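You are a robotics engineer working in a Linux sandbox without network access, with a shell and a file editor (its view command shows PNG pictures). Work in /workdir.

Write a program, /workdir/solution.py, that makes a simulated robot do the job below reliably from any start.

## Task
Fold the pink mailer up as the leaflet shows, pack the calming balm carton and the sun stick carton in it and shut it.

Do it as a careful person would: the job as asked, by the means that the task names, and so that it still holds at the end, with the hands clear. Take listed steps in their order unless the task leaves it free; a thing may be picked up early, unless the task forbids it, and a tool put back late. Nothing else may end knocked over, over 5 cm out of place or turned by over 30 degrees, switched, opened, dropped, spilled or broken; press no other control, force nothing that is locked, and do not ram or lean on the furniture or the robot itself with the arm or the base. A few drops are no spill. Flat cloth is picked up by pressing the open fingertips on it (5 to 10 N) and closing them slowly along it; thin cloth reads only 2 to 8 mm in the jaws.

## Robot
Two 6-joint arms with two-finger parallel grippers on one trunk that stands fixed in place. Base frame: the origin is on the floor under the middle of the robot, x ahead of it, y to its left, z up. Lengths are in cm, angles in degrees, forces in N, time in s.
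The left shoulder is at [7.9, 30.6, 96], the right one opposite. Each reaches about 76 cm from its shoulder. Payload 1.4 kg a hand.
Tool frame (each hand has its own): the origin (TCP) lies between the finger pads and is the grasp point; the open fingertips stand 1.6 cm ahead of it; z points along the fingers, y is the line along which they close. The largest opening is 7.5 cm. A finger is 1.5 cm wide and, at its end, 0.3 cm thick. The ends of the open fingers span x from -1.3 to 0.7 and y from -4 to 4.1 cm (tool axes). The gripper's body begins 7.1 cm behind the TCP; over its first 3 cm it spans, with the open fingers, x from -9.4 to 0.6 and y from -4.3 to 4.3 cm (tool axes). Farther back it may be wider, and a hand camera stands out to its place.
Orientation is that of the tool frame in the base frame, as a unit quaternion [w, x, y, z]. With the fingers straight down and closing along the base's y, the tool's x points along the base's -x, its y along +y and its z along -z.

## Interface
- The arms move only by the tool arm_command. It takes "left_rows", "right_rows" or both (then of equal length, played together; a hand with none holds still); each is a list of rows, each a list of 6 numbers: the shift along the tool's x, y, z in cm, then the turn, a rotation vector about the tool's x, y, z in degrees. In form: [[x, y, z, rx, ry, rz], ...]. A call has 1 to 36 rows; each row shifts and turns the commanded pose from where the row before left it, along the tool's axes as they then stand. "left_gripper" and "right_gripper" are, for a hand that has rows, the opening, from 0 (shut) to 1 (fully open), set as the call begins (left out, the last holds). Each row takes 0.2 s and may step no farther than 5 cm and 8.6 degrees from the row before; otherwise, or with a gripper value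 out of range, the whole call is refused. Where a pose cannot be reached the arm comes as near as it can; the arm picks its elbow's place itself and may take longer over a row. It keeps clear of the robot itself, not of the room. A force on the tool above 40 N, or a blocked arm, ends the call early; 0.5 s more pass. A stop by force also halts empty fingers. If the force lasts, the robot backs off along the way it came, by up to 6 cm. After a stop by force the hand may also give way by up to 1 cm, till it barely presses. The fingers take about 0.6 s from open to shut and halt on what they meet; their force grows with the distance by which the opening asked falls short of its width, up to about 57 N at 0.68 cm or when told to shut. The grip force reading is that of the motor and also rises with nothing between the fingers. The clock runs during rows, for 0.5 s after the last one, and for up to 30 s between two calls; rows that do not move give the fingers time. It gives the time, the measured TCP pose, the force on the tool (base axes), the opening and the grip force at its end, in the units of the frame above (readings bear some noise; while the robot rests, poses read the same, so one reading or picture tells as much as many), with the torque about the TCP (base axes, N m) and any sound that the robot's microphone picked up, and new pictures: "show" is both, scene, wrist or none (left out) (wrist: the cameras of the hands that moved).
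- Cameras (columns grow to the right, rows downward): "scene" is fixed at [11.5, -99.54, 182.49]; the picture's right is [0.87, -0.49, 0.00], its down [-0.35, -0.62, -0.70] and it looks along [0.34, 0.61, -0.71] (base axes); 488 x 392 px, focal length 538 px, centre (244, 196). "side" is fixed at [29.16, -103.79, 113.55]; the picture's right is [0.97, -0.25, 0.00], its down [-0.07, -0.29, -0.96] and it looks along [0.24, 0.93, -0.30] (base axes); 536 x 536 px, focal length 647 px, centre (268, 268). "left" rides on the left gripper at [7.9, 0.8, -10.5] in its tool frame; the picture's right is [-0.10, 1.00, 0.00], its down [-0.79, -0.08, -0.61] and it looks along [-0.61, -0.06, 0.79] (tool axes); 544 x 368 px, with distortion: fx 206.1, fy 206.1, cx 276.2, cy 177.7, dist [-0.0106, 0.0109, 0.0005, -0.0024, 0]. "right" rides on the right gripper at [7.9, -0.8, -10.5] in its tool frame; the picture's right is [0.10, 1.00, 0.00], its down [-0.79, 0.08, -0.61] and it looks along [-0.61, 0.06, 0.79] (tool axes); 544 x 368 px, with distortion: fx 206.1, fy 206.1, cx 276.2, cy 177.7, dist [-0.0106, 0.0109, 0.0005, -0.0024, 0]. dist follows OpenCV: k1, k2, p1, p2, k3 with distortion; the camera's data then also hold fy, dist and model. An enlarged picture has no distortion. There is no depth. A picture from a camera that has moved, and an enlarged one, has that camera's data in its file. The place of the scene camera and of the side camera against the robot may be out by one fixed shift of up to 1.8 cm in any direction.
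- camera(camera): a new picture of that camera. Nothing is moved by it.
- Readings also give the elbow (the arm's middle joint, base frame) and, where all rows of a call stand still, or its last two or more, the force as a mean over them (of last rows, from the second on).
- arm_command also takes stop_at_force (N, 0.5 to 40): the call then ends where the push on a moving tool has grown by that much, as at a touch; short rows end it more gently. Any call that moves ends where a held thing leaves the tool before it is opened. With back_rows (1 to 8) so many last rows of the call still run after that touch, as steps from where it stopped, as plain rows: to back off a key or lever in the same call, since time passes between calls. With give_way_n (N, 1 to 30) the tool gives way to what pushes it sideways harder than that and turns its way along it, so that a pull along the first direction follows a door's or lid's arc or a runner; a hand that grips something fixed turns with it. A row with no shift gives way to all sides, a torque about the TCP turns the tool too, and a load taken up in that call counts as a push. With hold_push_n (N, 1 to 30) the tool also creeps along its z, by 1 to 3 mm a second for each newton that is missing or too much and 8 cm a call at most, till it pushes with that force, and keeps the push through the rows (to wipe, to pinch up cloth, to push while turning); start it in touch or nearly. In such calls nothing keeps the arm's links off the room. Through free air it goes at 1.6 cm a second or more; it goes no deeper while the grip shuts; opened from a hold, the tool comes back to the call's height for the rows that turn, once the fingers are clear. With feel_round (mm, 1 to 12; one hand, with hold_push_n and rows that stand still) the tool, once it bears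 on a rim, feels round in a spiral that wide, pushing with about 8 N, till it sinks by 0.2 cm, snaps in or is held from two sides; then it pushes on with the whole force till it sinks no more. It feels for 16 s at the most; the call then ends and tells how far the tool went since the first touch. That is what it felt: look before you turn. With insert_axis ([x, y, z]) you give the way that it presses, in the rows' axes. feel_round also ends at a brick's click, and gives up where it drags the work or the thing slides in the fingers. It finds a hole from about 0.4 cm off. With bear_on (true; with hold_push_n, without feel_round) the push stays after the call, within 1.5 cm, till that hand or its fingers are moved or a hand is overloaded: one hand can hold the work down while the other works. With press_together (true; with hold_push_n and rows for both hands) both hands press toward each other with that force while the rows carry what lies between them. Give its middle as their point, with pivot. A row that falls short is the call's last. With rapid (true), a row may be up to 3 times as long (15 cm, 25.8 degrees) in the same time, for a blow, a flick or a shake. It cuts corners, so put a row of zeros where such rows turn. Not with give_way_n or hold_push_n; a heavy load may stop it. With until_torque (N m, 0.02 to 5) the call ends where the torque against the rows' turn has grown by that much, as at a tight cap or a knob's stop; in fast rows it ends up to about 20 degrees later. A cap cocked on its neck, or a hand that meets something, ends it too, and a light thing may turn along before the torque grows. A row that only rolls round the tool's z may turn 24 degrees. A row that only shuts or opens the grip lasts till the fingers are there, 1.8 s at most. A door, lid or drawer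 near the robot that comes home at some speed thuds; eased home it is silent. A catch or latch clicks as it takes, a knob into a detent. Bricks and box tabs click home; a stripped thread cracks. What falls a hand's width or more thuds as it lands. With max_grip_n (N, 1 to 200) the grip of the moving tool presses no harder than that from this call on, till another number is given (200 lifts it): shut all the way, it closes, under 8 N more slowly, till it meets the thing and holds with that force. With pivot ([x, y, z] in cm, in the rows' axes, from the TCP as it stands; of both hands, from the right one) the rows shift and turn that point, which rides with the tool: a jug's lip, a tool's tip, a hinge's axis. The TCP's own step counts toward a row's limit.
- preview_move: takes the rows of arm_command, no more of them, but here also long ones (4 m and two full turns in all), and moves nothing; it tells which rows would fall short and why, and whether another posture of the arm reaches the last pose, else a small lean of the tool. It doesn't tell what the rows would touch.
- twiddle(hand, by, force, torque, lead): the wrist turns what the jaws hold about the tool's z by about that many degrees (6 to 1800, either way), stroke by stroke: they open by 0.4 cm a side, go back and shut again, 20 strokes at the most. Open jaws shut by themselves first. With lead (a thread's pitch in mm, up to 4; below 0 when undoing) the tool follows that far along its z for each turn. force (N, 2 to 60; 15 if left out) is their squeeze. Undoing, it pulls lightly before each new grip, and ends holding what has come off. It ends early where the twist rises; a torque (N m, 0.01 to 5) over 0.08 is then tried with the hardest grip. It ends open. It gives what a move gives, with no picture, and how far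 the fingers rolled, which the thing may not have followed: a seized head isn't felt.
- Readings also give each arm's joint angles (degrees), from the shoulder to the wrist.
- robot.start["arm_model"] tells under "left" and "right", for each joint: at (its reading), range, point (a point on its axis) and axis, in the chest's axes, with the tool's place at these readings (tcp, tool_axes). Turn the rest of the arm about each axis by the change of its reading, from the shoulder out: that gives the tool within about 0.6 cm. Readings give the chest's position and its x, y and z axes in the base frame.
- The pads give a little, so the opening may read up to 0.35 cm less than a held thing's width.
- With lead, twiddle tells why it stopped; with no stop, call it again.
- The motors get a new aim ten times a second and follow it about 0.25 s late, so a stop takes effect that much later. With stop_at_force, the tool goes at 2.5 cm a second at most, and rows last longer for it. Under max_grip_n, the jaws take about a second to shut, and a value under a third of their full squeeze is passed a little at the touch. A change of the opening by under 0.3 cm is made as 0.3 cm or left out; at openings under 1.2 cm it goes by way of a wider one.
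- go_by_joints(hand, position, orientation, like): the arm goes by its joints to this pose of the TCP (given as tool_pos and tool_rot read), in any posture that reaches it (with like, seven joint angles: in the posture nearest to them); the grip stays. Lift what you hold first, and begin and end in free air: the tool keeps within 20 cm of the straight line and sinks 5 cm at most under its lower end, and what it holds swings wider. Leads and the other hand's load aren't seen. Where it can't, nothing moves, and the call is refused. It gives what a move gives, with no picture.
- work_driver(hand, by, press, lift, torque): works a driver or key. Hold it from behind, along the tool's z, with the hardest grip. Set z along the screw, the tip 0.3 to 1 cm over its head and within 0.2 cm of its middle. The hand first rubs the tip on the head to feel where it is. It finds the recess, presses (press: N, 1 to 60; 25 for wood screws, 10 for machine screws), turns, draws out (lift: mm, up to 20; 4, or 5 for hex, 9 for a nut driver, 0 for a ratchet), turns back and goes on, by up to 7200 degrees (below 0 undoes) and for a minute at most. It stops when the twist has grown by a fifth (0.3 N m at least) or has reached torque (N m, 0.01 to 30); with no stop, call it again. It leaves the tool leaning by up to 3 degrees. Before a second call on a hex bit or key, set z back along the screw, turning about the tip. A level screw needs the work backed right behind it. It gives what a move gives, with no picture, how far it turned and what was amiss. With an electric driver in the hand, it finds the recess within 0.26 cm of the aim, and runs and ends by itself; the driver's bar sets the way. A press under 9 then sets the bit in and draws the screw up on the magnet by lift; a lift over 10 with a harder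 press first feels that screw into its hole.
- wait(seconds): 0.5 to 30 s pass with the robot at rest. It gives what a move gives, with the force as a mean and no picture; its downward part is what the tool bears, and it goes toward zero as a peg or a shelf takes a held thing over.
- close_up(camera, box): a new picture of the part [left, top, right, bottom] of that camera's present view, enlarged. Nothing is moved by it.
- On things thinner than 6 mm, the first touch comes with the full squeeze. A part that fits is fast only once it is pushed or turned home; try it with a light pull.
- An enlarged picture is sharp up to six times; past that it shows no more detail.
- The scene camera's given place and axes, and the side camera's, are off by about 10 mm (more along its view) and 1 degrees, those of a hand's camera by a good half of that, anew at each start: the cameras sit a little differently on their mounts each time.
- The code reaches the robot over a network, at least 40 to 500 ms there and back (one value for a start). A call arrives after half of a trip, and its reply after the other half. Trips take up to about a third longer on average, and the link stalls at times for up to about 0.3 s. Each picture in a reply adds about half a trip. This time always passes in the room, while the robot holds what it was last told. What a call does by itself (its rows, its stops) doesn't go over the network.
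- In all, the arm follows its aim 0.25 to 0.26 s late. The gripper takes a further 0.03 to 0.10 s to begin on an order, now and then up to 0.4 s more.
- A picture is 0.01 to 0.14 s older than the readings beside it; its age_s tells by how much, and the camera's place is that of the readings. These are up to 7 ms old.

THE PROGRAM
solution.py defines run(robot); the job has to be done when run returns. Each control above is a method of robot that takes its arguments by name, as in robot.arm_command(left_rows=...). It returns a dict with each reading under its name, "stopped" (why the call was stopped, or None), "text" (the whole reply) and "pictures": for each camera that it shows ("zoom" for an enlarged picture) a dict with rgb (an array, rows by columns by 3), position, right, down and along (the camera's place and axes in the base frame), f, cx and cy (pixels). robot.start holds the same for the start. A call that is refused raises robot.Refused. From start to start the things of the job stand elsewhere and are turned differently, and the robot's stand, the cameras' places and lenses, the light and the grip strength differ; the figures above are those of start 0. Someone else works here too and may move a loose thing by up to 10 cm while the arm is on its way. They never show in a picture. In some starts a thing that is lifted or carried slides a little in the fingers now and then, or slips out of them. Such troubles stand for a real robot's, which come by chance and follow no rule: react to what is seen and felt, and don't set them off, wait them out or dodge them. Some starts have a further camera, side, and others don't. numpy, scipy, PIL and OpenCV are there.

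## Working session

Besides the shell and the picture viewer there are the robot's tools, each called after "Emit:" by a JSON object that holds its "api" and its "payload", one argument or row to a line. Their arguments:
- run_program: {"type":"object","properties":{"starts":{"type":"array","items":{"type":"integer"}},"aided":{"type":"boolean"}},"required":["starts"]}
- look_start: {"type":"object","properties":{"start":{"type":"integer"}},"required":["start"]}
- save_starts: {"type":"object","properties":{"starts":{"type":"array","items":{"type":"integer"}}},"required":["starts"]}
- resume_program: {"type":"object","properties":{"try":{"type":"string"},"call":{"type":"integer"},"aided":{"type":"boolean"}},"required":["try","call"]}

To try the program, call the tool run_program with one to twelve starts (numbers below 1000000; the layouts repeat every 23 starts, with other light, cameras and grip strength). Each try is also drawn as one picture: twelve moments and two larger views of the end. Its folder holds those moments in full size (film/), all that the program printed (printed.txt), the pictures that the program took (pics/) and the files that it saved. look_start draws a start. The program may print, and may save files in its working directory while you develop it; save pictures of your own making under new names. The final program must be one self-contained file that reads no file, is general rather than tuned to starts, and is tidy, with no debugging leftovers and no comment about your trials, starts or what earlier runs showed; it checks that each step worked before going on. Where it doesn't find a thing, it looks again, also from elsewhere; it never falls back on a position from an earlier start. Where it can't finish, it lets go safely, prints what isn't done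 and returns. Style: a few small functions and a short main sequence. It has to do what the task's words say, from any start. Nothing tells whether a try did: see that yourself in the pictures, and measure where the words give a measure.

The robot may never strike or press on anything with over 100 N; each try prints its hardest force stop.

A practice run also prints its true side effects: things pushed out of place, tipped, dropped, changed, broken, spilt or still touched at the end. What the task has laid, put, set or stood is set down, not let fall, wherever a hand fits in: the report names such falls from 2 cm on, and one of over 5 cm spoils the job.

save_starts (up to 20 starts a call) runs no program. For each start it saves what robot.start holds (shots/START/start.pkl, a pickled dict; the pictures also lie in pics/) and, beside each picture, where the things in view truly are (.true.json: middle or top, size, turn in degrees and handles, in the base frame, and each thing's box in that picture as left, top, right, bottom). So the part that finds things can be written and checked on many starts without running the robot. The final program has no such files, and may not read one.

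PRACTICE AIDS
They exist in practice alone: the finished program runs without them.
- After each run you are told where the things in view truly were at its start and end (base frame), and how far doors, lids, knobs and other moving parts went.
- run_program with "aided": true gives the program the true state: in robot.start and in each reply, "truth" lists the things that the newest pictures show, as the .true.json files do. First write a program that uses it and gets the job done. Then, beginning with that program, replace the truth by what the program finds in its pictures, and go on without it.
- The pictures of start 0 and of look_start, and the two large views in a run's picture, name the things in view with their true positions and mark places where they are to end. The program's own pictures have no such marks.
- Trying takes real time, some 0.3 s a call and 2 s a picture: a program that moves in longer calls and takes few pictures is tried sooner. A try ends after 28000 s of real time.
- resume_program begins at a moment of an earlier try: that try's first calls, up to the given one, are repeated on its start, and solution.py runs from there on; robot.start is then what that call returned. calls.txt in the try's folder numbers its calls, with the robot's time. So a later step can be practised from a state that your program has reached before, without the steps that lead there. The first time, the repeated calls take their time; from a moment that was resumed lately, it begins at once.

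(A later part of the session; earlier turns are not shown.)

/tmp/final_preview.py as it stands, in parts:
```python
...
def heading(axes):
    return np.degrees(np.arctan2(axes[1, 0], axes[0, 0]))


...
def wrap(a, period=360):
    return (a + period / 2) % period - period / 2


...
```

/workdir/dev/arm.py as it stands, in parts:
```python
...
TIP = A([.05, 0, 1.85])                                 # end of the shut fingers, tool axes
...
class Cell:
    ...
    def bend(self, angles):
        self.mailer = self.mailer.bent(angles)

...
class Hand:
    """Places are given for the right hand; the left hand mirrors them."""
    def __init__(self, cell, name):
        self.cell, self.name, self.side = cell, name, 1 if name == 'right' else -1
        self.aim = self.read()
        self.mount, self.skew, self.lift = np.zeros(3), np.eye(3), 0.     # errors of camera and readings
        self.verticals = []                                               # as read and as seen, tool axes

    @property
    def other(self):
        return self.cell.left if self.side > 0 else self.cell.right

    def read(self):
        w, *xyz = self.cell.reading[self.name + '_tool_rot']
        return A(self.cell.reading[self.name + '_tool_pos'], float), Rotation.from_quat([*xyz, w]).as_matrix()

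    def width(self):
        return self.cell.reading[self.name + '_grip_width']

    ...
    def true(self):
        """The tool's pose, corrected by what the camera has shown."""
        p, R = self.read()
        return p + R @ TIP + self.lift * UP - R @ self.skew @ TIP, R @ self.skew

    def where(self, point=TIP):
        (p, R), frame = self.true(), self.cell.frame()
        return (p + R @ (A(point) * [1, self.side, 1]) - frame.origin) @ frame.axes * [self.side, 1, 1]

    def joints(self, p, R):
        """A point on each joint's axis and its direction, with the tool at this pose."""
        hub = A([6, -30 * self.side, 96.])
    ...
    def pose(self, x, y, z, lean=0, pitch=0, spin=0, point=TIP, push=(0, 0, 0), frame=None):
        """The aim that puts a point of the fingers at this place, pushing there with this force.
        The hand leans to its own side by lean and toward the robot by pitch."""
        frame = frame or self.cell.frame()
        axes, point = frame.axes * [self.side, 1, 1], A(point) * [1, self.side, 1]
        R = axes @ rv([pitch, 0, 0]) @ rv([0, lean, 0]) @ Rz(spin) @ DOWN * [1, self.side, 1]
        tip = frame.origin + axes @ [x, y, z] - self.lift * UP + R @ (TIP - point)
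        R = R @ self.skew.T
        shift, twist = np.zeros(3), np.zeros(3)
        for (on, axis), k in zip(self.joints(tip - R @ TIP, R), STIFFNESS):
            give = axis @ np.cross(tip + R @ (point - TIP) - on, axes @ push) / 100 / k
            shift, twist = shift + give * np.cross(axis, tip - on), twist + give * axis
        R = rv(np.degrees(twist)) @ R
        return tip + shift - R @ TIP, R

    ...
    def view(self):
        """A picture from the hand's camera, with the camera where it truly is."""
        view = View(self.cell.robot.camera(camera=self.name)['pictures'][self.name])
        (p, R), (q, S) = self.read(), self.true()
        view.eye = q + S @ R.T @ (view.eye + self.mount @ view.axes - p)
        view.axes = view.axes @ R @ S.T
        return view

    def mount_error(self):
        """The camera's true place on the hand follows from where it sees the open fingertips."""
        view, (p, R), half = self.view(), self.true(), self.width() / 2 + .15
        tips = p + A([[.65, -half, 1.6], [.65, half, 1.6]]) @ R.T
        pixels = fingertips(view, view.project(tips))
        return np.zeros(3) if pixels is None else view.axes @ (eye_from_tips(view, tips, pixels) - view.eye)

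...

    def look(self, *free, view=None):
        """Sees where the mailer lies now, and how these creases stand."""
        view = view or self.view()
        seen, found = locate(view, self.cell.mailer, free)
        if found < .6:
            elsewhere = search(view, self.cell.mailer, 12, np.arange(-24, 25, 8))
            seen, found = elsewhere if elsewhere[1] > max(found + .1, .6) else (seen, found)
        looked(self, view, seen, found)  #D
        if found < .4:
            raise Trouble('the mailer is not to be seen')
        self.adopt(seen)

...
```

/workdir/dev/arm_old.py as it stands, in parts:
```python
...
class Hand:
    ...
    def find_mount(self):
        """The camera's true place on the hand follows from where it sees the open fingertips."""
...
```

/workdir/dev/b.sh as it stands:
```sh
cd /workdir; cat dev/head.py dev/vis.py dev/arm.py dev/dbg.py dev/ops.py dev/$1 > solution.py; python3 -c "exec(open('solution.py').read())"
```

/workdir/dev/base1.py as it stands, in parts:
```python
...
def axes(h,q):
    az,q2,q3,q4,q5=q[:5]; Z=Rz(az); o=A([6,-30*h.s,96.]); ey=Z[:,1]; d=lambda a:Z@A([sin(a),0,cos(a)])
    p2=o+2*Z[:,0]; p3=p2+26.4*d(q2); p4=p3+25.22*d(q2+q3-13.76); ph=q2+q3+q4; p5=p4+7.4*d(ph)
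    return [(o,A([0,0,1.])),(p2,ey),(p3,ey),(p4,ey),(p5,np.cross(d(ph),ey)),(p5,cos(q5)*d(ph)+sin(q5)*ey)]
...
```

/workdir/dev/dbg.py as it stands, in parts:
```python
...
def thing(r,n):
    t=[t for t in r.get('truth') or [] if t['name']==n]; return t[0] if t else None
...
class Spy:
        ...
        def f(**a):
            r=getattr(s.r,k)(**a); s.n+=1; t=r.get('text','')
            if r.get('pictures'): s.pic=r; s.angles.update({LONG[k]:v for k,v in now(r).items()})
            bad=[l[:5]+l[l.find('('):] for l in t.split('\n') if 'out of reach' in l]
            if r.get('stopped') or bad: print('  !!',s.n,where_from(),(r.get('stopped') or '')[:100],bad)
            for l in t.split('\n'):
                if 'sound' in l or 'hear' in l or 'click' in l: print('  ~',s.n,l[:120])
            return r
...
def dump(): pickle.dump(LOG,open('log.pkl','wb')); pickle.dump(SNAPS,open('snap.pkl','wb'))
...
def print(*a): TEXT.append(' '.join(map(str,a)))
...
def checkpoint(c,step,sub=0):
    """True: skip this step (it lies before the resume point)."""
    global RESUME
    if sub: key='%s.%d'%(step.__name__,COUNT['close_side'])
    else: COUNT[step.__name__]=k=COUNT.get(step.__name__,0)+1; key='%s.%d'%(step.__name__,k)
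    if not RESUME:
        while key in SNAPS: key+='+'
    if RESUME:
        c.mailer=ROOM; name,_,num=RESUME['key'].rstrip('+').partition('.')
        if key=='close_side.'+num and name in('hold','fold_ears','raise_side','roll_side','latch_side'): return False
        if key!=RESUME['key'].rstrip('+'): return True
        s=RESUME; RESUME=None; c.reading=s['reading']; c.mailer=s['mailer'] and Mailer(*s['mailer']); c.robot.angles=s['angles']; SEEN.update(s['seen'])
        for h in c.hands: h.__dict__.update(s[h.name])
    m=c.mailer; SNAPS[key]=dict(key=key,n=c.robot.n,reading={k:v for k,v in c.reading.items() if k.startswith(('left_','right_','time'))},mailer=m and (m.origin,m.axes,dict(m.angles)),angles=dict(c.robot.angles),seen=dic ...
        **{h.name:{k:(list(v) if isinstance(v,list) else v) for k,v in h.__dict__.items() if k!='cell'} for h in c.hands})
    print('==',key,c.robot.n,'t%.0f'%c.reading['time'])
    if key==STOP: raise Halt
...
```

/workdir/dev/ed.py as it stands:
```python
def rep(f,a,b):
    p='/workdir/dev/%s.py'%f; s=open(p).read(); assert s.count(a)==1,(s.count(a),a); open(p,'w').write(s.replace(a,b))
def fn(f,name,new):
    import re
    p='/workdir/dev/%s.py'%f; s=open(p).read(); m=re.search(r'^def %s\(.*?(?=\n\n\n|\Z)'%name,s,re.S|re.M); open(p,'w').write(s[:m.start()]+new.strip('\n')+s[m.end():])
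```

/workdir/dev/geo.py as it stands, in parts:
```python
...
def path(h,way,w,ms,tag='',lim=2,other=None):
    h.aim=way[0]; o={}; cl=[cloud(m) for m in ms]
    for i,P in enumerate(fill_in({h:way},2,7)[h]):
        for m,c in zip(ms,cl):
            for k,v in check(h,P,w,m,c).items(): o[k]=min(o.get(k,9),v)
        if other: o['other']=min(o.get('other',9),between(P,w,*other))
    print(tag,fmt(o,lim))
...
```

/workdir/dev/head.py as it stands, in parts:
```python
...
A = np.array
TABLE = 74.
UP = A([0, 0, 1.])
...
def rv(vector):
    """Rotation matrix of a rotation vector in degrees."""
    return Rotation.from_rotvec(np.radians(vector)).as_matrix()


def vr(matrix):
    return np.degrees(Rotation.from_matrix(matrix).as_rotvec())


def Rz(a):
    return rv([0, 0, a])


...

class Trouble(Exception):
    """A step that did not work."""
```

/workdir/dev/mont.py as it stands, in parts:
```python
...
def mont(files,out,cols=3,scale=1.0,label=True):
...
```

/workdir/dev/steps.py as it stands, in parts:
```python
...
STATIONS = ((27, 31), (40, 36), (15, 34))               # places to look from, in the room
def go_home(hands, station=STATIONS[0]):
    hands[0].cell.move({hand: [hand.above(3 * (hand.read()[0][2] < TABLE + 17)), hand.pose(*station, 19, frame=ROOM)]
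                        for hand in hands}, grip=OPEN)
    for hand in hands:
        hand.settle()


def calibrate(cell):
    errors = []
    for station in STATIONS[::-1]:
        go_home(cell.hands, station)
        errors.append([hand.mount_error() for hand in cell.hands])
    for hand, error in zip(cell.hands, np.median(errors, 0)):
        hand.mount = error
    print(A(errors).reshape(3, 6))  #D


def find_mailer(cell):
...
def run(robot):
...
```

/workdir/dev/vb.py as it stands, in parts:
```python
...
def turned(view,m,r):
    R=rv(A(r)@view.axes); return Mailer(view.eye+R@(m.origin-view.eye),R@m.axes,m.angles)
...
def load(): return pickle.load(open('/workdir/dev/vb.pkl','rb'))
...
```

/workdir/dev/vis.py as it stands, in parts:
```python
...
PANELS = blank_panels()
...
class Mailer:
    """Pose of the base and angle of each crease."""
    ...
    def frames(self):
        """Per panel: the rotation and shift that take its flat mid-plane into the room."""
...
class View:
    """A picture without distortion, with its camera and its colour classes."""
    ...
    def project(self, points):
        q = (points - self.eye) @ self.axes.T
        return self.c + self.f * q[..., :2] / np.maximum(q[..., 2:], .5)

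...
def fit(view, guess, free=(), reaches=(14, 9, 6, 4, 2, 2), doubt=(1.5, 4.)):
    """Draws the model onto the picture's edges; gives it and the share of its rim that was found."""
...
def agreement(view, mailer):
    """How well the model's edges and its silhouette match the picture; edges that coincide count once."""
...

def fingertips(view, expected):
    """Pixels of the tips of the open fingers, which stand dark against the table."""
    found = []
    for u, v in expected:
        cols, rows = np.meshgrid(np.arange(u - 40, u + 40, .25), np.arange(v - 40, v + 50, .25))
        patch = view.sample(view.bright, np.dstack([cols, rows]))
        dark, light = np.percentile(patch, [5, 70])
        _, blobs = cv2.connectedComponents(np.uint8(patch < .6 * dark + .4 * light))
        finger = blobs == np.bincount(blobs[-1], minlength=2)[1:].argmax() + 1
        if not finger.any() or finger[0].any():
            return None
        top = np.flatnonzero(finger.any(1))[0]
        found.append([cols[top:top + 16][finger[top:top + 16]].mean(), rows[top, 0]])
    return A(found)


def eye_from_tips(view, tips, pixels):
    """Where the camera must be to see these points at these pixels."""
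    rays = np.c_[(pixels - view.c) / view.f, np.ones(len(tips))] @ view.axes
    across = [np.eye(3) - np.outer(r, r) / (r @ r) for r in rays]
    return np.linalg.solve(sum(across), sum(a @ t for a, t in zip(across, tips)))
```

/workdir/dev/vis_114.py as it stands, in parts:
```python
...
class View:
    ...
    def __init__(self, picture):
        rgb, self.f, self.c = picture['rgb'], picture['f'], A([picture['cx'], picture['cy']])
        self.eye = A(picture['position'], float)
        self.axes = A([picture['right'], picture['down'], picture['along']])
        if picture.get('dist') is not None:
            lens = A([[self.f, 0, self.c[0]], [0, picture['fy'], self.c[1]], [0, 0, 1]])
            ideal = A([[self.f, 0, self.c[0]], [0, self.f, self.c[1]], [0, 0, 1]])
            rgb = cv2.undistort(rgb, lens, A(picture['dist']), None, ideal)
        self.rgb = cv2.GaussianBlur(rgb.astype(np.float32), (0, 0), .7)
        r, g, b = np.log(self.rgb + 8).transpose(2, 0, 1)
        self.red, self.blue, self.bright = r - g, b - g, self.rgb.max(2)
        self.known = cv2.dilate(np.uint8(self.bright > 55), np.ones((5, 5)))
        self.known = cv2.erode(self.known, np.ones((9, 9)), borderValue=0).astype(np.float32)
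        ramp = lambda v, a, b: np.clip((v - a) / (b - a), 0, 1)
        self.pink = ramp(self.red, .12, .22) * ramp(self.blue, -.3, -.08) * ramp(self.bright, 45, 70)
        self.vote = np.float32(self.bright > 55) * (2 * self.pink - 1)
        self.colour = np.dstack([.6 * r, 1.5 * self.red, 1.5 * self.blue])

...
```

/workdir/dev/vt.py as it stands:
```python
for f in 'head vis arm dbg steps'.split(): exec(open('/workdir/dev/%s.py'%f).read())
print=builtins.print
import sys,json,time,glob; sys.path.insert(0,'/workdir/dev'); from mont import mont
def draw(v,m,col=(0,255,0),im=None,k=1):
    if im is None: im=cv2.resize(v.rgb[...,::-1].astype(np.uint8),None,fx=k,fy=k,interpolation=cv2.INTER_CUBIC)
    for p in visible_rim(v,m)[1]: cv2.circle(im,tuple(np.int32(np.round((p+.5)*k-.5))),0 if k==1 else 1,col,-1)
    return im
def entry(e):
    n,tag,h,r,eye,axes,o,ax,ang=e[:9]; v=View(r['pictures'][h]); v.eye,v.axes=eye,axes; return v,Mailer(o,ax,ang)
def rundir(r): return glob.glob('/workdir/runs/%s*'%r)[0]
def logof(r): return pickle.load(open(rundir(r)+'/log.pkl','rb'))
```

View /workdir/m0.png

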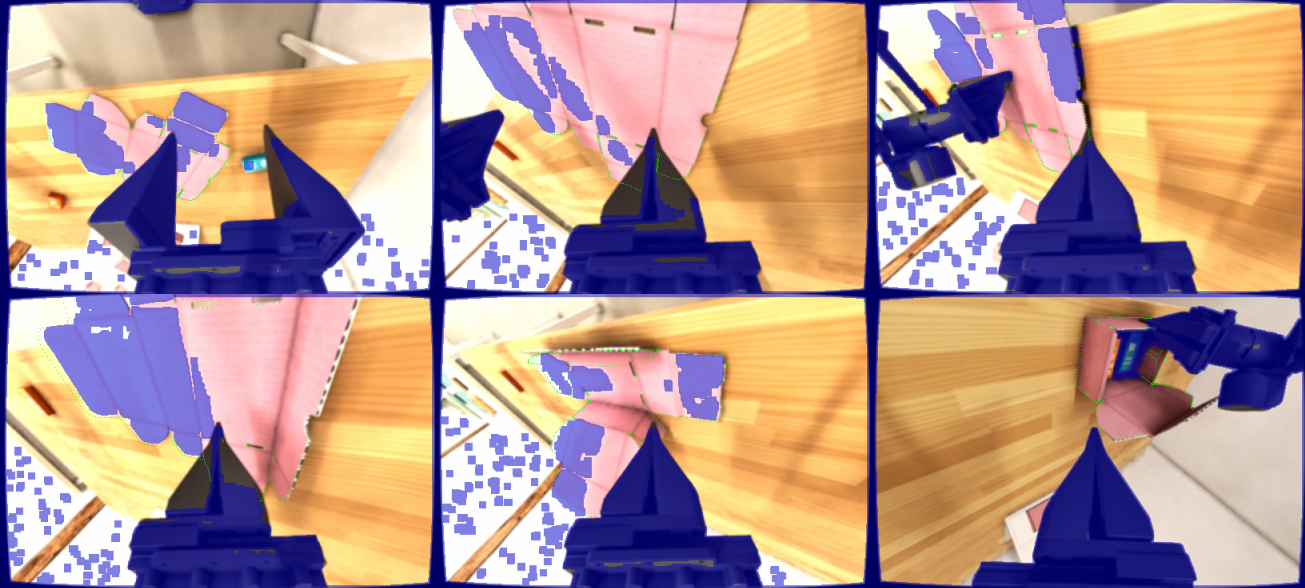

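```bash
cd /workdir; cat > dev/t7.py <<'E'
exec(open('/workdir/dev/vb.py').read().split("if __name__")[0])
ramp=lambda v,a,b: np.clip((v-a)/(b-a),0,1)
def one(run):
    res={'left':[],'right':[]}
    for e in logof(run)[1:70:4]:
        if e[1]=='carton': continue
        v,m=entry(e); sil=np.zeros(v.vote.shape,np.uint8)
        for (*_, o), t, s in zip(PANELS.values(), *m.frames()): cv2.fillPoly(sil,[np.int32(np.round(v.project(A(o)@t[:,:2].T+s)))],1)
        out=cv2.dilate(sil,np.ones((25,25)))==0; ins=cv2.erode(sil,np.ones((9,9)))>0
        g=ramp(v.red,.02,.06)*ramp(v.blue,0,.025)*ramp(v.rgb[...,0],240,250)
        res[e[2]].append(((g[out]>.5).mean()*100,(v.pink[out]>.5).mean()*100,100*((v.pink[ins]<.5)&(v.bright[ins]>200)).mean() if ins.any() else 0,100*((np.maximum(g,v.pink)[ins]<.5)&(v.bright[ins]>200)).mean() if ins.any() else 0,np.percentile(v.bright,90)))
    return run[9:]+' '+' '.join(str(np.mean(r,0).round(1)) for r in res.values())
for l in Pool().map(one,[os.path.basename(d) for d in sorted(glob.glob('/workdir/runs/11[04]_*')+glob.glob('/workdir/runs/099_*'))]): print(l)
E
python3 dev/t7.py
```

```text
69 [  0.    0.9   0.    0.  202.5] [  0.    0.7   0.1   0.1 214.6]
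70 [  0.    0.6   0.1   0.1 233.1] [  0.    0.4   0.1   0.1 217.4]
71 [  0.    0.9   0.    0.  240.2] [  0.    0.9   0.1   0.1 226.2]
72 [  0.    0.8   0.6   0.6 212.7] [  0.    1.1   0.    0.  166.2]
73 [  0.    1.    0.1   0.1 226.4] [  0.    0.7   0.1   0.1 236.1]
74 [  0.    1.    0.    0.  229.9] [  0.    1.    0.2   0.2 248.6]
75 [  0.    2.3   9.5   1.7 254.4] [  0.    3.4   0.    0.  189.3]
76 [  0.    0.3   0.1   0.1 250.1] [  0.    0.8   0.7   0.7 227.7]
77 [  0.    0.9   0.1   0.1 202. ] [  0.    0.5   0.1   0.1 200.8]
78 [  0.    1.1   0.1   0.1 201.2] [  0.    1.2   0.    0.  206.1]
79 [  0.    0.9   0.    0.  195.2] [  0.    0.7   0.1   0.1 223.9]
80 [  0.    0.8   0.    0.  206. ] [  0.    1.3   0.9   0.9 233.3]
81 [  0.    1.7   0.4   0.4 202.1] [  0.    1.5   0.    0.  211. ]
82 [  0.    1.3   0.6   0.6 213.4] [  0.    1.    0.1   0.1 214.9]
83 [  0.    1.4   0.    0.  214.2] [  0.    0.4   0.    0.  212.3]
84 [  0.    5.5   1.8   1.8 196.4] [  0.    2.    0.    0.  213.3]
85 [  0.    0.9   0.1   0.1 211.3] [  0.    0.8   0.1   0.1 226.7]
86 [  0.    1.1   0.    0.  213.6] [  0.    1.    0.4   0.4 201.6]
87 [  0.    0.7   0.1   0.1 214.9] [  0.    1.2   0.5   0.5 217.6]
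88 [  0.    0.5   0.6   0.6 199.3] [  0.    0.8   0.    0.  193.1]
100 [  0.    1.3   0.    0.  203.4] [  0.    0.7   0.2   0.2 212. ]
89 [  0.    0.5  14.8   5.8 254.9] [  0.    0.6   1.2   1.2 231.9]
90 [  0.    1.6   0.3   0.3 211.4] [  0.    1.9   0.4   0.4 240.2]
91 [  0.    1.    0.    0.  200.2] [  0.    1.1   0.7   0.7 228. ]
92 [  0.    0.4   0.4   0.4 234.1] [  0.    0.7   2.6   0.5 252.7]
93 [  0.    0.8   0.    0.  200.5] [  0.    0.4   0.    0.  180.8]
94 [  0.    1.5   0.1   0.1 204.3] [  0.    0.5   0.7   0.7 221.4]
95 [  0.    0.5   0.2   0.2 232.7] [  0.    0.7   0.2   0.2 227.3]
96 [  0.    0.3   0.2   0.2 247.7] [  0.    1.5   0.2   0.2 245.7]
97 [  0.    1.6   0.1   0.1 215. ] [  0.    1.4   0.4   0.4 225.3]
98 [  0.    2.2   0.2   0.2 217. ] [  0.    2.6   0.7   0.7 225.2]
99 [  0.    0.2   0.    0.  209.1] [  0.    1.    1.1   1.1 234. ]
```

```bash
cd /workdir; cp dev/vis_114.py dev/vis.py; python3 - <<'E'
exec(open('dev/ed.py').read())
rep('vis',"""        self.known = cv2.dilate(np.uint8(self.bright > 55), np.ones((5, 5)))
        self.known = cv2.erode(self.known, np.ones((9, 9)), borderValue=0).astype(np.float32)
        ramp = lambda v, a, b: np.clip((v - a) / (b - a), 0, 1)
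        self.pink = ramp(self.red, .12, .22) * ramp(self.blue, -.3, -.08) * ramp(self.bright, 45, 70)
        self.vote = np.float32(self.bright > 55) * (2 * self.pink - 1)
""","""        lit = (self.bright > 55) & ((self.bright > .4 * np.percentile(self.bright, 90)) | (self.red > .25))
        self.known = cv2.dilate(np.uint8(lit), np.ones((5, 5)))               # all but the black hands
        self.known = cv2.erode(self.known, np.ones((9, 9)), borderValue=0).astype(np.float32)
        pink = ramp(self.red, .12, .22) * ramp(self.blue, -.3, -.08) * ramp(self.bright, 45, 70)
        washed_out = ramp(self.red, .02, .06) * ramp(self.blue, 0, .025) * ramp(self.rgb[..., 0], 240, 250)
        self.pink = np.maximum(pink, washed_out)
        self.vote = np.float32(lit) * (2 * self.pink - 1)
""")
rep('head',"""class Trouble(""","""def ramp(value, low, high):
    return np.clip((value - low) / (high - low), 0, 1)


class Trouble(""")
E
cat > dev/t8.py <<'E'
exec(open('/workdir/dev/vb.py').read().split("if __name__")[0])
def one(run):
    out=[]
    for e in logof(run):
        if e[1] not in 'find_mailer stroke pin see_flap peel crease_back face_robot hold see_side raise_side choose put_in is_packed see_lid see_wings fold_wing steer_tuck see_top'.split(): continue
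        v,m=entry(e); r=e[3]; h=e[2]; pic=r['pictures'][h]; t=thing(r,'pink mailer')
        m,q=max((fit(v,turned(v,m,(a,b,0)),doubt=(1.5,4.)) for a,b in((0,0),(-5,0),(5,0),(0,5),(0,-5))),key=lambda f:agreement(v,f[0]))
        if not t or (t.get('tilt') or 0)>1: continue
        N=A([pic['right'],pic['down'],pic['along']]); T=N.T@v.axes   # estimate frame -> read frame
        w,*xyz=r[h+'_tool_rot']; R=Rotation.from_quat([*xyz,w]).as_matrix(); p=A(r[h+'_tool_pos'])
        S=v.axes.T@N@R
        out.append(dict(n=e[0],tag=e[1],h=h,q=q,p=p,R=R,J=A(r[h+'_joint angles']),axes=T@m.axes,rel=T@(m.origin-v.eye),eye=A(pic['position']),yaw=t['yaw'],centre=A(t['centre']),ve=v.eye,S=S,mo=m.origin,ma=m.axes))
    return run,out
pickle.dump(dict(Pool().map(one,[os.path.basename(d) for d in sorted(glob.glob('/workdir/runs/114_*')+glob.glob('/workdir/runs/110_*'))],1)),open('/workdir/dev/t8.pkl','wb'))
E
time python3 dev/t8.py
```

```text
"""
Traceback (most recent call last):
  File "/workdir/dev/t8.py", line 10, in one
    w,*xyz=r[h+'_tool_rot']; R=Rotation.from_quat([*xyz,w]).as_matrix(); p=A(r[h+'_tool_pos'])
           ~^^^^^^^^^^^^^^^
KeyError: 'right_tool_rot'
"""

The above exception was the direct cause of the following exception:

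Traceback (most recent call last):
  File "/workdir/dev/t8.py", line 14, in <module>
    pickle.dump(dict(Pool().map(one,[os.path.basename(d) for d in sorted(glob.glob('/workdir/runs/114_*')+glob.glob('/workdir/runs/110_*'))],1)),open('/workdir/dev/t8.pkl','wb'))
                     ~~~~~~~~~~^^^^^^^^^^^^^^^^^^^^^^^^^^^^^^^^^^^^^^^^^^^^^^^^^^^^^^^^^^^^^^^^^^^^^^^^^^^^^^^^^^^^^^^^^^^^^^^^^^^^^^^^^^^^^^^^
KeyError: 'right_tool_rot'

real	0m2.952s
user	0m4.166s
sys	0m0.605s
```

```bash
cd /workdir; python3 - <<'E'
s=open('dev/t8.py').read()
s=s.replace("""w,*xyz=r[h+'_tool_rot']; R=Rotation.from_quat([*xyz,w]).as_matrix(); p=A(r[h+'_tool_pos'])""","""k=1 if h=='left' else -1; C=Rotation.from_matrix(A([[-.1*k,1,0],[-.79,-.08*k,-.61],[-.61,-.06*k,.79]])).as_matrix(); R=N.T@C; p=A(pic['position'])-R@[7.9,.8*k,-10.5]""").replace("J=A(r[h+'_joint angles']),","")
open('dev/t8.py','w').write(s)
E
time python3 dev/t8.py; cat > dev/t9.py <<'E'
exec(open('/workdir/dev/vb.py').read().split("if __name__")[0])
D=pickle.load(open('/workdir/dev/t8.pkl','rb'))
class H: pass
def axes_of(o):
    h=H(); h.side=1 if o['h']=='right' else -1; return Hand.joints(h,o['p'],o['R'])
def feats(o,kind):
    J=axes_of(o); R=o['R']; cols=[*R.T]
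    com=o['p']+R@[2,0,-9]
    if 'j' in kind: cols+=[J[1][1],J[4][1]]
    if 'g' in kind:
        for i in (1,2,3,4,5): on,ax=J[i]; cols.append(ax*(ax@np.cross(com-on,-UP))/(20 if i<3 else 8))
    if 's' in kind:
        for i in (4,5): on,ax=J[i]; cols.append(ax*np.tanh((ax@np.cross(com-on,-UP))/.7))
    return np.cross(UP,A(cols)).T[:2]          # seen vertical - UP = -w x UP
for kind,sd,w in (('',3,300),('',3,1),('j',2,300),('j',2,30),('j',2,5),('j',2,1),('jg',2,30),('jg',2,1),('js',2,30),('js',2,1)):
    E=[];tags={}
    for run,obs in D.items():
        for h in ('left','right'):
            O=[o for o in obs if o['h']==h and o['q']>.6]; F=[feats(o,kind) for o in O]; Y=[np.degrees(o['axes'][:2,2]) for o in O]
            for i in range(1,len(O)):
                if norm(vr(O[i]['R'].T@O[i-1]['R']))<15: continue
                W=np.repeat([1]*(i-1)+[w],2); X=np.vstack(F[:i]); y=np.concatenate(Y[:i])
                x=np.linalg.solve(X.T*W@X+np.eye(X.shape[1])/sd**2,X.T*W@y); e=norm(F[i]@x-Y[i]); E.append(e); tags.setdefault(O[i]['tag'],[]).append(e)
    print(repr(kind),w,len(E),np.percentile(E,[50,90,99]),{k:round(np.percentile(tags[k],90),1).item() for k in('see_flap','hold','fold_wing','steer_tuck','see_wings','see_lid')})
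E
python3 dev/t9.py
```

```text
'' 300 829 [1.1 2.6 5.6] {'see_flap': 1.9, 'hold': 2.5, 'fold_wing': 3.5, 'steer_tuck': 3.2, 'see_wings': 3.2, 'see_lid': 2.6}
'' 1 829 [0.9 2.1 4. ] {'see_flap': 1.9, 'hold': 1.6, 'fold_wing': 3.0, 'steer_tuck': 3.2, 'see_wings': 1.8, 'see_lid': 1.8}
'j' 300 829 [0.6 1.5 3. ] {'see_flap': 1.0, 'hold': 1.4, 'fold_wing': 2.5, 'steer_tuck': 3.0, 'see_wings': 1.1, 'see_lid': 1.7}
'j' 30 829 [0.6 1.4 2.8] {'see_flap': 1.0, 'hold': 1.4, 'fold_wing': 2.2, 'steer_tuck': 3.0, 'see_wings': 1.0, 'see_lid': 1.7}
'j' 5 829 [0.5 1.4 2.7] {'see_flap': 0.9, 'hold': 1.3, 'fold_wing': 2.2, 'steer_tuck': 2.8, 'see_wings': 0.9, 'see_lid': 1.7}
'j' 1 829 [0.6 1.5 2.7] {'see_flap': 1.0, 'hold': 1.3, 'fold_wing': 2.2, 'steer_tuck': 2.8, 'see_wings': 0.9, 'see_lid': 1.7}
'jg' 30 829 [0.6 1.5 2.8] {'see_flap': 1.0, 'hold': 1.3, 'fold_wing': 2.6, 'steer_tuck': 2.9, 'see_wings': 1.2, 'see_lid': 1.7}
'jg' 1 829 [0.6 1.5 2.8] {'see_flap': 1.0, 'hold': 1.3, 'fold_wing': 2.5, 'steer_tuck': 2.7, 'see_wings': 0.9, 'see_lid': 1.7}
'js' 30 829 [0.6 1.5 3.1] {'see_flap': 0.9, 'hold': 1.4, 'fold_wing': 2.4, 'steer_tuck': 3.8, 'see_wings': 1.1, 'see_lid': 1.7}
'js' 1 829 [0.6 1.5 2.8] {'see_flap': 0.9, 'hold': 1.3, 'fold_wing': 2.3, 'steer_tuck': 3.8, 'see_wings': 0.9, 'see_lid': 1.7}
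real	1m59.869s
user	3m51.008s
sys	0m0.953s
```

```bash
cd /workdir
cat > dev/t10.py <<'E'
exec(open('/workdir/dev/t9.py').read().split("for kind,sd,w")[0])
def cols(o,kind):
    J=axes_of(o); return A([*o['R'].T]+([J[1][1],J[4][1]] if 'j' in kind else [])+([UP] if 'y' in kind else []))
for kind,sd,w in (('',3,300),('j',2,300),('j',2,30),('j',2,5),('j',2,1)):
    dl=[];dy=[];dxy=[];ya=[]
    for run,obs in D.items():
        snaps=pickle.load(open('/workdir/runs/%s/snap.pkl'%run,'rb')); sn=list(snaps.values())[-1]
        for h in ('left','right'):
            k=1 if h=='left' else -1; C=Rotation.from_matrix(A([[-.1*k,1,0],[-.79,-.08*k,-.61],[-.61,-.06*k,.79]])).as_matrix()
            O=[o for o in obs if o['h']==h and o['q']>.6]; K=[cols(o,kind) for o in O]; F=[np.cross(UP,c).T[:2] for c in K]; Y=[np.degrees(o['axes'][:2,2]) for o in O]; rec=[]
            for i,o in enumerate(O):
                W=np.repeat([1]*i+[w],2); X=np.vstack(F[:i+1]); y=np.concatenate(Y[:i+1])
                x=np.linalg.solve(X.T*W@X+np.eye(X.shape[1])/sd**2,X.T*W@y); L=rv(x@K[i]); tip=o['p']+o['R']@TIP
                org=tip+L@(o['eye']+sn[h]['mount']@C@o['R'].T+o['rel']-tip)
                rec.append([74-org[2],wrap(heading(L@o['axes'])-o['yaw']),*(org[:2]-o['centre'][:2]),norm(vr(o['R'].T@O[i-1]['R']))>15])
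            rec=A(rec); d=np.diff(rec,axis=0)[rec[1:,-1]>0]; dl+=list(abs(d[:,0])); dy+=list(abs(d[:,1])); dxy+=list(norm(d[:,2:4],axis=1)); ya+=list(abs(rec[5:,1]))
            if w==5 and run[-2:] in('93','98'): print(run,h,x,'lift',rec[::2,0],'yaw',rec[::3,1].round())
    P=lambda v:np.percentile(v,[50,90,99]).round(2).tolist()
    print(repr(kind),w,'dlift',P(dl),'dyaw',P(dy),'dxy',P(dxy),'yaw',P(ya))
E
python3 dev/t10.py
```

```text
'' 300 dlift [0.24, 0.76, 1.61] dyaw [0.99, 2.86, 6.09] dxy [0.62, 1.36, 2.7] yaw [0.99, 2.63, 4.45]
'j' 300 dlift [0.24, 0.74, 1.59] dyaw [0.56, 1.61, 3.15] dxy [0.56, 1.12, 2.23] yaw [0.72, 1.85, 4.01]
'j' 30 dlift [0.23, 0.73, 1.49] dyaw [0.52, 1.48, 2.84] dxy [0.54, 1.12, 2.16] yaw [0.69, 1.81, 3.9]
114_start93 left [-0.2 -1.1 -0.4 -1.9  0.1] lift [1.6 1.2 1.5 1.4 0.7 1.1 1.2] yaw [-0. -0. -1. -0.  0.]
114_start93 right [ 0.1 -0.2 -2.2 -0.8 -1.7] lift [0.3 0.4 0.3 0.3 0.4 0.2 0.7 0.7 0.1 0.6] yaw [-2. -2. -1. -1. -1. -1.  0.]
114_start98 left [ 0.5 -0.6  1.4 -2.8  1.5] lift [ 0.9  0.7  0.6  0.3  0.3  0.9  0.7  0.8  0.9  1.1  0.6  0.5  0.5  0.7  0.7 -0.7  1.1] yaw [ 1.  2. -1. -1.  0.  1. -2.  1. -1. -2. -1.]
114_start98 right [ 0.4  0.5 -1.7  4.6  1.2] lift [ 0.2 -1.2 -1.  -1.2 -1.1 -1.  -0.1  0.1 -0.7 -1.  -1.1 -0.7 -1.1 -0.7 -1.  -0.2 -0.8 -1.  -1.  -1.  -1.9  0.6 -2.  -1.5 -0.8] yaw [-2. -1. -1. -1. -1. -1. -0. -0.  1. -1. -1. -1. -1. -1.  1.  0.  0.]
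'j' 5 dlift [0.22, 0.71, 1.52] dyaw [0.43, 1.21, 2.31] dxy [0.52, 1.09, 2.14] yaw [0.65, 1.77, 3.84]
'j' 1 dlift [0.23, 0.73, 1.57] dyaw [0.37, 1.02, 2.13] dxy [0.53, 1.11, 2.13] yaw [0.65, 1.75, 4.06]
```

```bash
cd /workdir; cat > dev/t11.py <<'E'
exec(open('/workdir/dev/vt.py').read())
rows=[]
for d in sorted(glob.glob('/workdir/runs/11[04]_*')+glob.glob('/workdir/runs/099_*')):
    sn=list(pickle.load(open(d+'/snap.pkl','rb')).values())
    for h in ('left','right'): rows.append([*sn[-1][h]['mount'],np.median([s[h]['lift'] for s in sn[3:]]),int(d.split('start')[1])])
R=A(rows); print(R[np.argsort(R[:,2])][[0,1,2,3,4,5,-6,-5,-4,-3,-2,-1]]); print(R.mean(0),R.std(0)); print((np.corrcoef(R[:,:4].T)[3]*10)); print(np.linalg.lstsq(np.c_[R[:,:3],np.ones(len(R))],R[:,3],rcond=None)[0]*10)
E
python3 dev/t11.py; head -4 runs/114_start93/log.txt; head -4 runs/114_start98/log.txt; grep -n "table" runs/114_start93/printed.txt | head -3
```

```text
[[ 0.3 -0.4 -1.6 -0.1 86. ]
 [-0.3  0.5 -1.3 -0.7 75. ]
 [-0.1  0.1 -0.8  0.4 74. ]
 [-0.3 -0.4 -0.8  0.1 82. ]
 [-0.  -0.1 -0.8  0.5 76. ]
 [-0.2  0.  -0.8  0.2 87. ]
 [-0.1  0.2  1.3  0.3 95. ]
 [ 0.2 -0.6  1.3  0.5 96. ]
 [-0.1 -0.5  1.5  0.2 91. ]
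 [ 0.1 -0.2  1.5 -0.1 78. ]
 [ 0.2  0.2  1.8  0.5 70. ]
 [ 0.6  0.1  2.2  1.2 93. ]]
[ 0.1 -0.2  0.2  0.2 84.5] [0.3 0.4 0.8 0.3 9.2]
[ 2.7  0.1  3.  10. ]
[2.4 0.3 1.3 1.5]
== calibrate.1 0 t0
[[ 0.1  0.1  2.2  0.7 -0.5 -0.5]
 [ 1.2  0.3  3.   0.7 -0.5 -0.5]
 [ 0.6 -0.1  0.4  0.7 -0.4 -0.5]]
== calibrate.1 0 t0
[[ 1.3  0.9 -1.7 -0.   0.2 -0.7]
 [ 0.9  0.8 -0.3  0.   0.2 -0.7]
 [ 0.9  0.7 -0.4 -0.1  0.2 -0.9]]
```

```bash
cd /workdir; for d in runs/11[04]_* runs/099_*; do sed -n 2,4p $d/log.txt | tr -d '[]' | python3 -c "
import sys,numpy as np; a=np.loadtxt(sys.stdin); p=np.ptp(a,axis=0); print('${d#runs/}'[9:],p[:3].max().round(1),p[3:].max().round(1),end=' | ')"; done; echo; ls runs/114_start93/pics | head -24 | tr '\n' ' '; cat runs/114_start93/pics/$(ls runs/114_start93/pics | grep left.json | sed -n 2p)| head -c 600
```

```text
79 0.1 0.1 | 80 0.1 0.1 | 81 0.1 0.1 | 82 0.1 0.1 | 83 0.1 0.2 | 84 3.1 0.1 | 85 2.7 0.2 | 86 0.1 0.1 | 87 0.1 0.1 | 88 0.1 0.1 | 100 0.1 0.0 | 89 0.1 0.1 | 90 0.2 0.1 | 91 2.3 0.1 | 92 0.1 0.0 | 93 2.6 0.1 | 94 0.4 0.1 | 95 0.1 0.1 | 96 0.1 0.1 | 97 0.1 0.2 | 98 1.4 0.2 | 99 0.1 0.1 | 69 0.1 0.1 | 70 2.6 0.1 | 71 0.7 0.1 | 72 0.2 0.1 | 73 0.1 0.1 | 74 0.1 0.1 | 75 3.1 0.1 | 76 0.1 0.1 | 77 0.0 0.2 | 78 0.1 0.0 | 
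000_left.json 000_left.png 000_right.json 000_right.png 000_scene.json 000_scene.png 000_side.json 000_side.png 002_left.json 002_left.png 003_right.json 003_right.png 006_left.json 006_left.png 007_right.json 007_right.png 009_left.json 009_left.png 010_right.json 010_right.png 012_left.json 012_left.png 014_right.json 014_right.png {"position": [26.09, 15.92, 105.3], "right": [0.101, 0.9949, -0.0042], "down": [0.7851, -0.0771, 0.6146], "along": [0.6112, -0.0653, -0.7888], "f": 206.1, "cx": 276.2, "cy": 177.7, "fy": 206.1, "dist": [-0.0106, 0.0109, 0.0005, -0.0024, 0], "model": "radial", "age_s": 0.085}
```

```bash
cd /workdir; cat > dev/t12.py <<'E'
exec(open('/workdir/dev/vt.py').read())
from PIL import Image
def pics(run,h='left'):
    for f in sorted(glob.glob('/workdir/runs/%s/pics/*_%s.png'%(run,h)))[1:4]:
        p=json.load(open(f[:-3]+'json')); p['rgb']=A(Image.open(f).convert('RGB')); v=View(p); k=1 if h=='left' else -1
        C=Rotation.from_matrix(A([[-.1*k,1,0],[-.79,-.08*k,-.61],[-.61,-.06*k,.79]])).as_matrix(); R=v.axes.T@C; t=v.eye-R@[7.9,.8*k,-10.5]
        yield v,t+A([[.65,-3.9,1.6],[.65,3.9,1.6]])@R.T
if __name__=='__main__':
    ims=[]
    for run in ('114_start93','114_start98','110_start84'):
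        for v,tips in pics(run):
            im=v.rgb[...,::-1].astype(np.uint8).copy(); px=fingertips(v,v.project(tips))
            for q in v.project(tips): cv2.circle(im,tuple(np.int32(q)),2,(255,0,0),-1)
            for q in ([] if px is None else px): cv2.circle(im,tuple(np.int32(q)),2,(0,255,0),-1)
            ims.append(im[70:270,100:460])
    mont(ims,'/workdir/m0.png',3,1.2)
E
python3 dev/t12.py
```

```text
(no output)
```

View /workdir/m0.png

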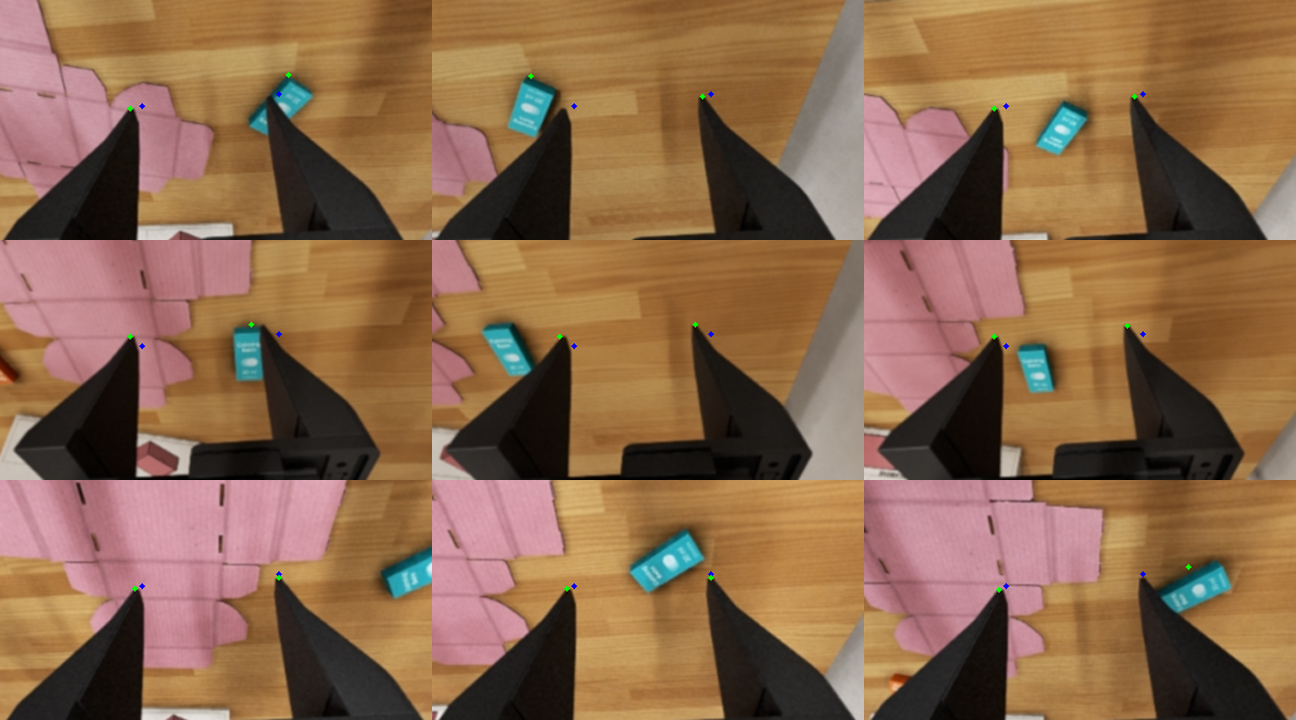

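```bash
cd /workdir; cp dev/arm.py dev/arm_114.py; cp dev/steps.py dev/steps_114.py; python3 - <<'E'
exec(open('dev/ed.py').read())
rep('arm',"""        self.mount, self.skew, self.lift = np.zeros(3), np.eye(3), 0.     # errors of camera and readings
        self.verticals = []                                               # as read and as seen, tool axes
""","""        self.mount, self.offsets, self.lift = np.zeros(3), np.zeros(5), 0.     # errors of camera and readings
        self.tilts = []                                                        # equations for the offsets
""")
rep('arm',"""        p, R = self.read()
        return p + R @ TIP + self.lift * UP - R @ self.skew @ TIP, R @ self.skew
""","""        p, R = self.read()
        S = rv(self.offsets @ self.offset_axes(p, R)) @ R
        return p + R @ TIP + self.lift * UP - S @ TIP, S

    def offset_axes(self, p, R):
        \"\"\"What the readings may be turned about: the tool's axes, the arm's pitch and the wrist's bend.\"\"\"
        _, (_, across), _, _, (_, bend_axis), _ = self.joints(p, R)
        return A([*R.T, across, bend_axis])
""")
rep('arm',"""        R = R @ self.skew.T
""","""        R = rv(-self.offsets @ self.offset_axes(tip - R @ TIP, R)) @ R
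""")
s=open('dev/arm.py').read()
a=s.index("    def mount_error(self):"); b=s.index("    def look(self")
s=s[:a]+'''    def find_mount(self, views):
        """The camera's true place on the hand follows from the open fingertips, which alone are dark in all views."""
        view, (p, R), half = views[-1], self.true(), self.width() / 2 + .15
        view.bright = np.max([other.bright for other in views], 0)
        tips = p + A([[.65, -half, 1.6], [.65, half, 1.6]]) @ R.T
        self.mount = self.mount + view.axes @ (eye_from_tips(view, tips, fingertips(view, tips)) - view.eye)

    def adopt(self, seen):
        """Takes the mailer as seen; any tilt or height of it is an error of this hand's readings."""
        (p, R), (q, S) = self.read(), self.true()
        self.tilts.append(np.vstack([np.cross(UP, self.offset_axes(p, R)), np.degrees(R @ S.T @ seen.axes[:, 2])]).T[:2])
        equations = np.vstack([*self.tilts, *self.tilts[-1:] * 4, np.eye(5, 6) / 3])
        self.offsets = least_squares(lambda offsets: equations @ [*offsets, -1], self.offsets, loss='soft_l1').x
        tip, turn = q + S @ TIP, self.true()[1] @ S.T
        level = rv(np.degrees(np.cross(turn @ seen.axes[:, 2], UP))) @ turn
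        origin = tip + level @ (seen.origin - tip)
        self.lift += TABLE - origin[2]
        self.cell.mailer = Mailer([*origin[:2], TABLE], Rz(heading(level @ seen.axes)), seen.angles)

'''+s[b:]
open('dev/arm.py','w').write(s)
rep('vis',"def fingertips(view, expected):","def fingertips(view, tips):")
rep('vis',"    for u, v in expected:","    for u, v in view.project(tips):")
rep('vis',"""        if not finger.any() or finger[0].any():
            return None
""","""        if not finger.any() or finger[0].any():
            raise Trouble('the fingertips are not to be seen')
""")
fn('steps','calibrate','''
def calibrate(cell):
    views = []
    for station in STATIONS[::-1]:
        go_home(cell.hands, station)
        views.append([hand.view() for hand in cell.hands])
    for hand, own in zip(cell.hands, zip(*views)):
        hand.find_mount(own)
        print('   mount', hand.mount)  #D
''')
rep('dbg',"""        for h in c.hands: h.__dict__.update(s[h.name])
""","""        for h in c.hands:
            h.__dict__.update(s[h.name])
            if 'skew' in h.__dict__: h.offsets[:3]=vr(h.__dict__.pop('skew'))
""")
E
cat > dev/t13.py <<'E'
__name__='x'; exec(open('/workdir/dev/t12.py').read())
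out=[]
for d in sorted(glob.glob('/workdir/runs/11[04]_*')+glob.glob('/workdir/runs/099_*')):
    sn=list(pickle.load(open(d+'/snap.pkl','rb')).values())[-1]
    for h in ('left','right'):
        P=list(pics(os.path.basename(d),h)); v,tips=P[-1]; v.bright=np.max([p[0].bright for p in P],0)
        m=v.axes@(eye_from_tips(v,tips,fingertips(v,tips))-v.eye); out.append(m-sn[h]['mount'])
        if abs(out[-1]).max()>.2: print(d[-7:],h,m,sn[h]['mount'])
print(np.median(out,0)*100,np.median(np.abs(out),0)*100)
E
sed -i '1i import os' dev/t13.py; python3 dev/t13.py
```

```text
start70 left [ 0.2 -0.1  1.2] [0.2 0.2 1.8]
start86 left [ 0.3 -0.4 -1.1] [ 0.3 -0.4 -1.6]
start93 left [ 0.6 -0.1  0.4] [0.6 0.1 2.2]
[-1.8  0.1 -0.2] [3.1 2.7 1.8]
```

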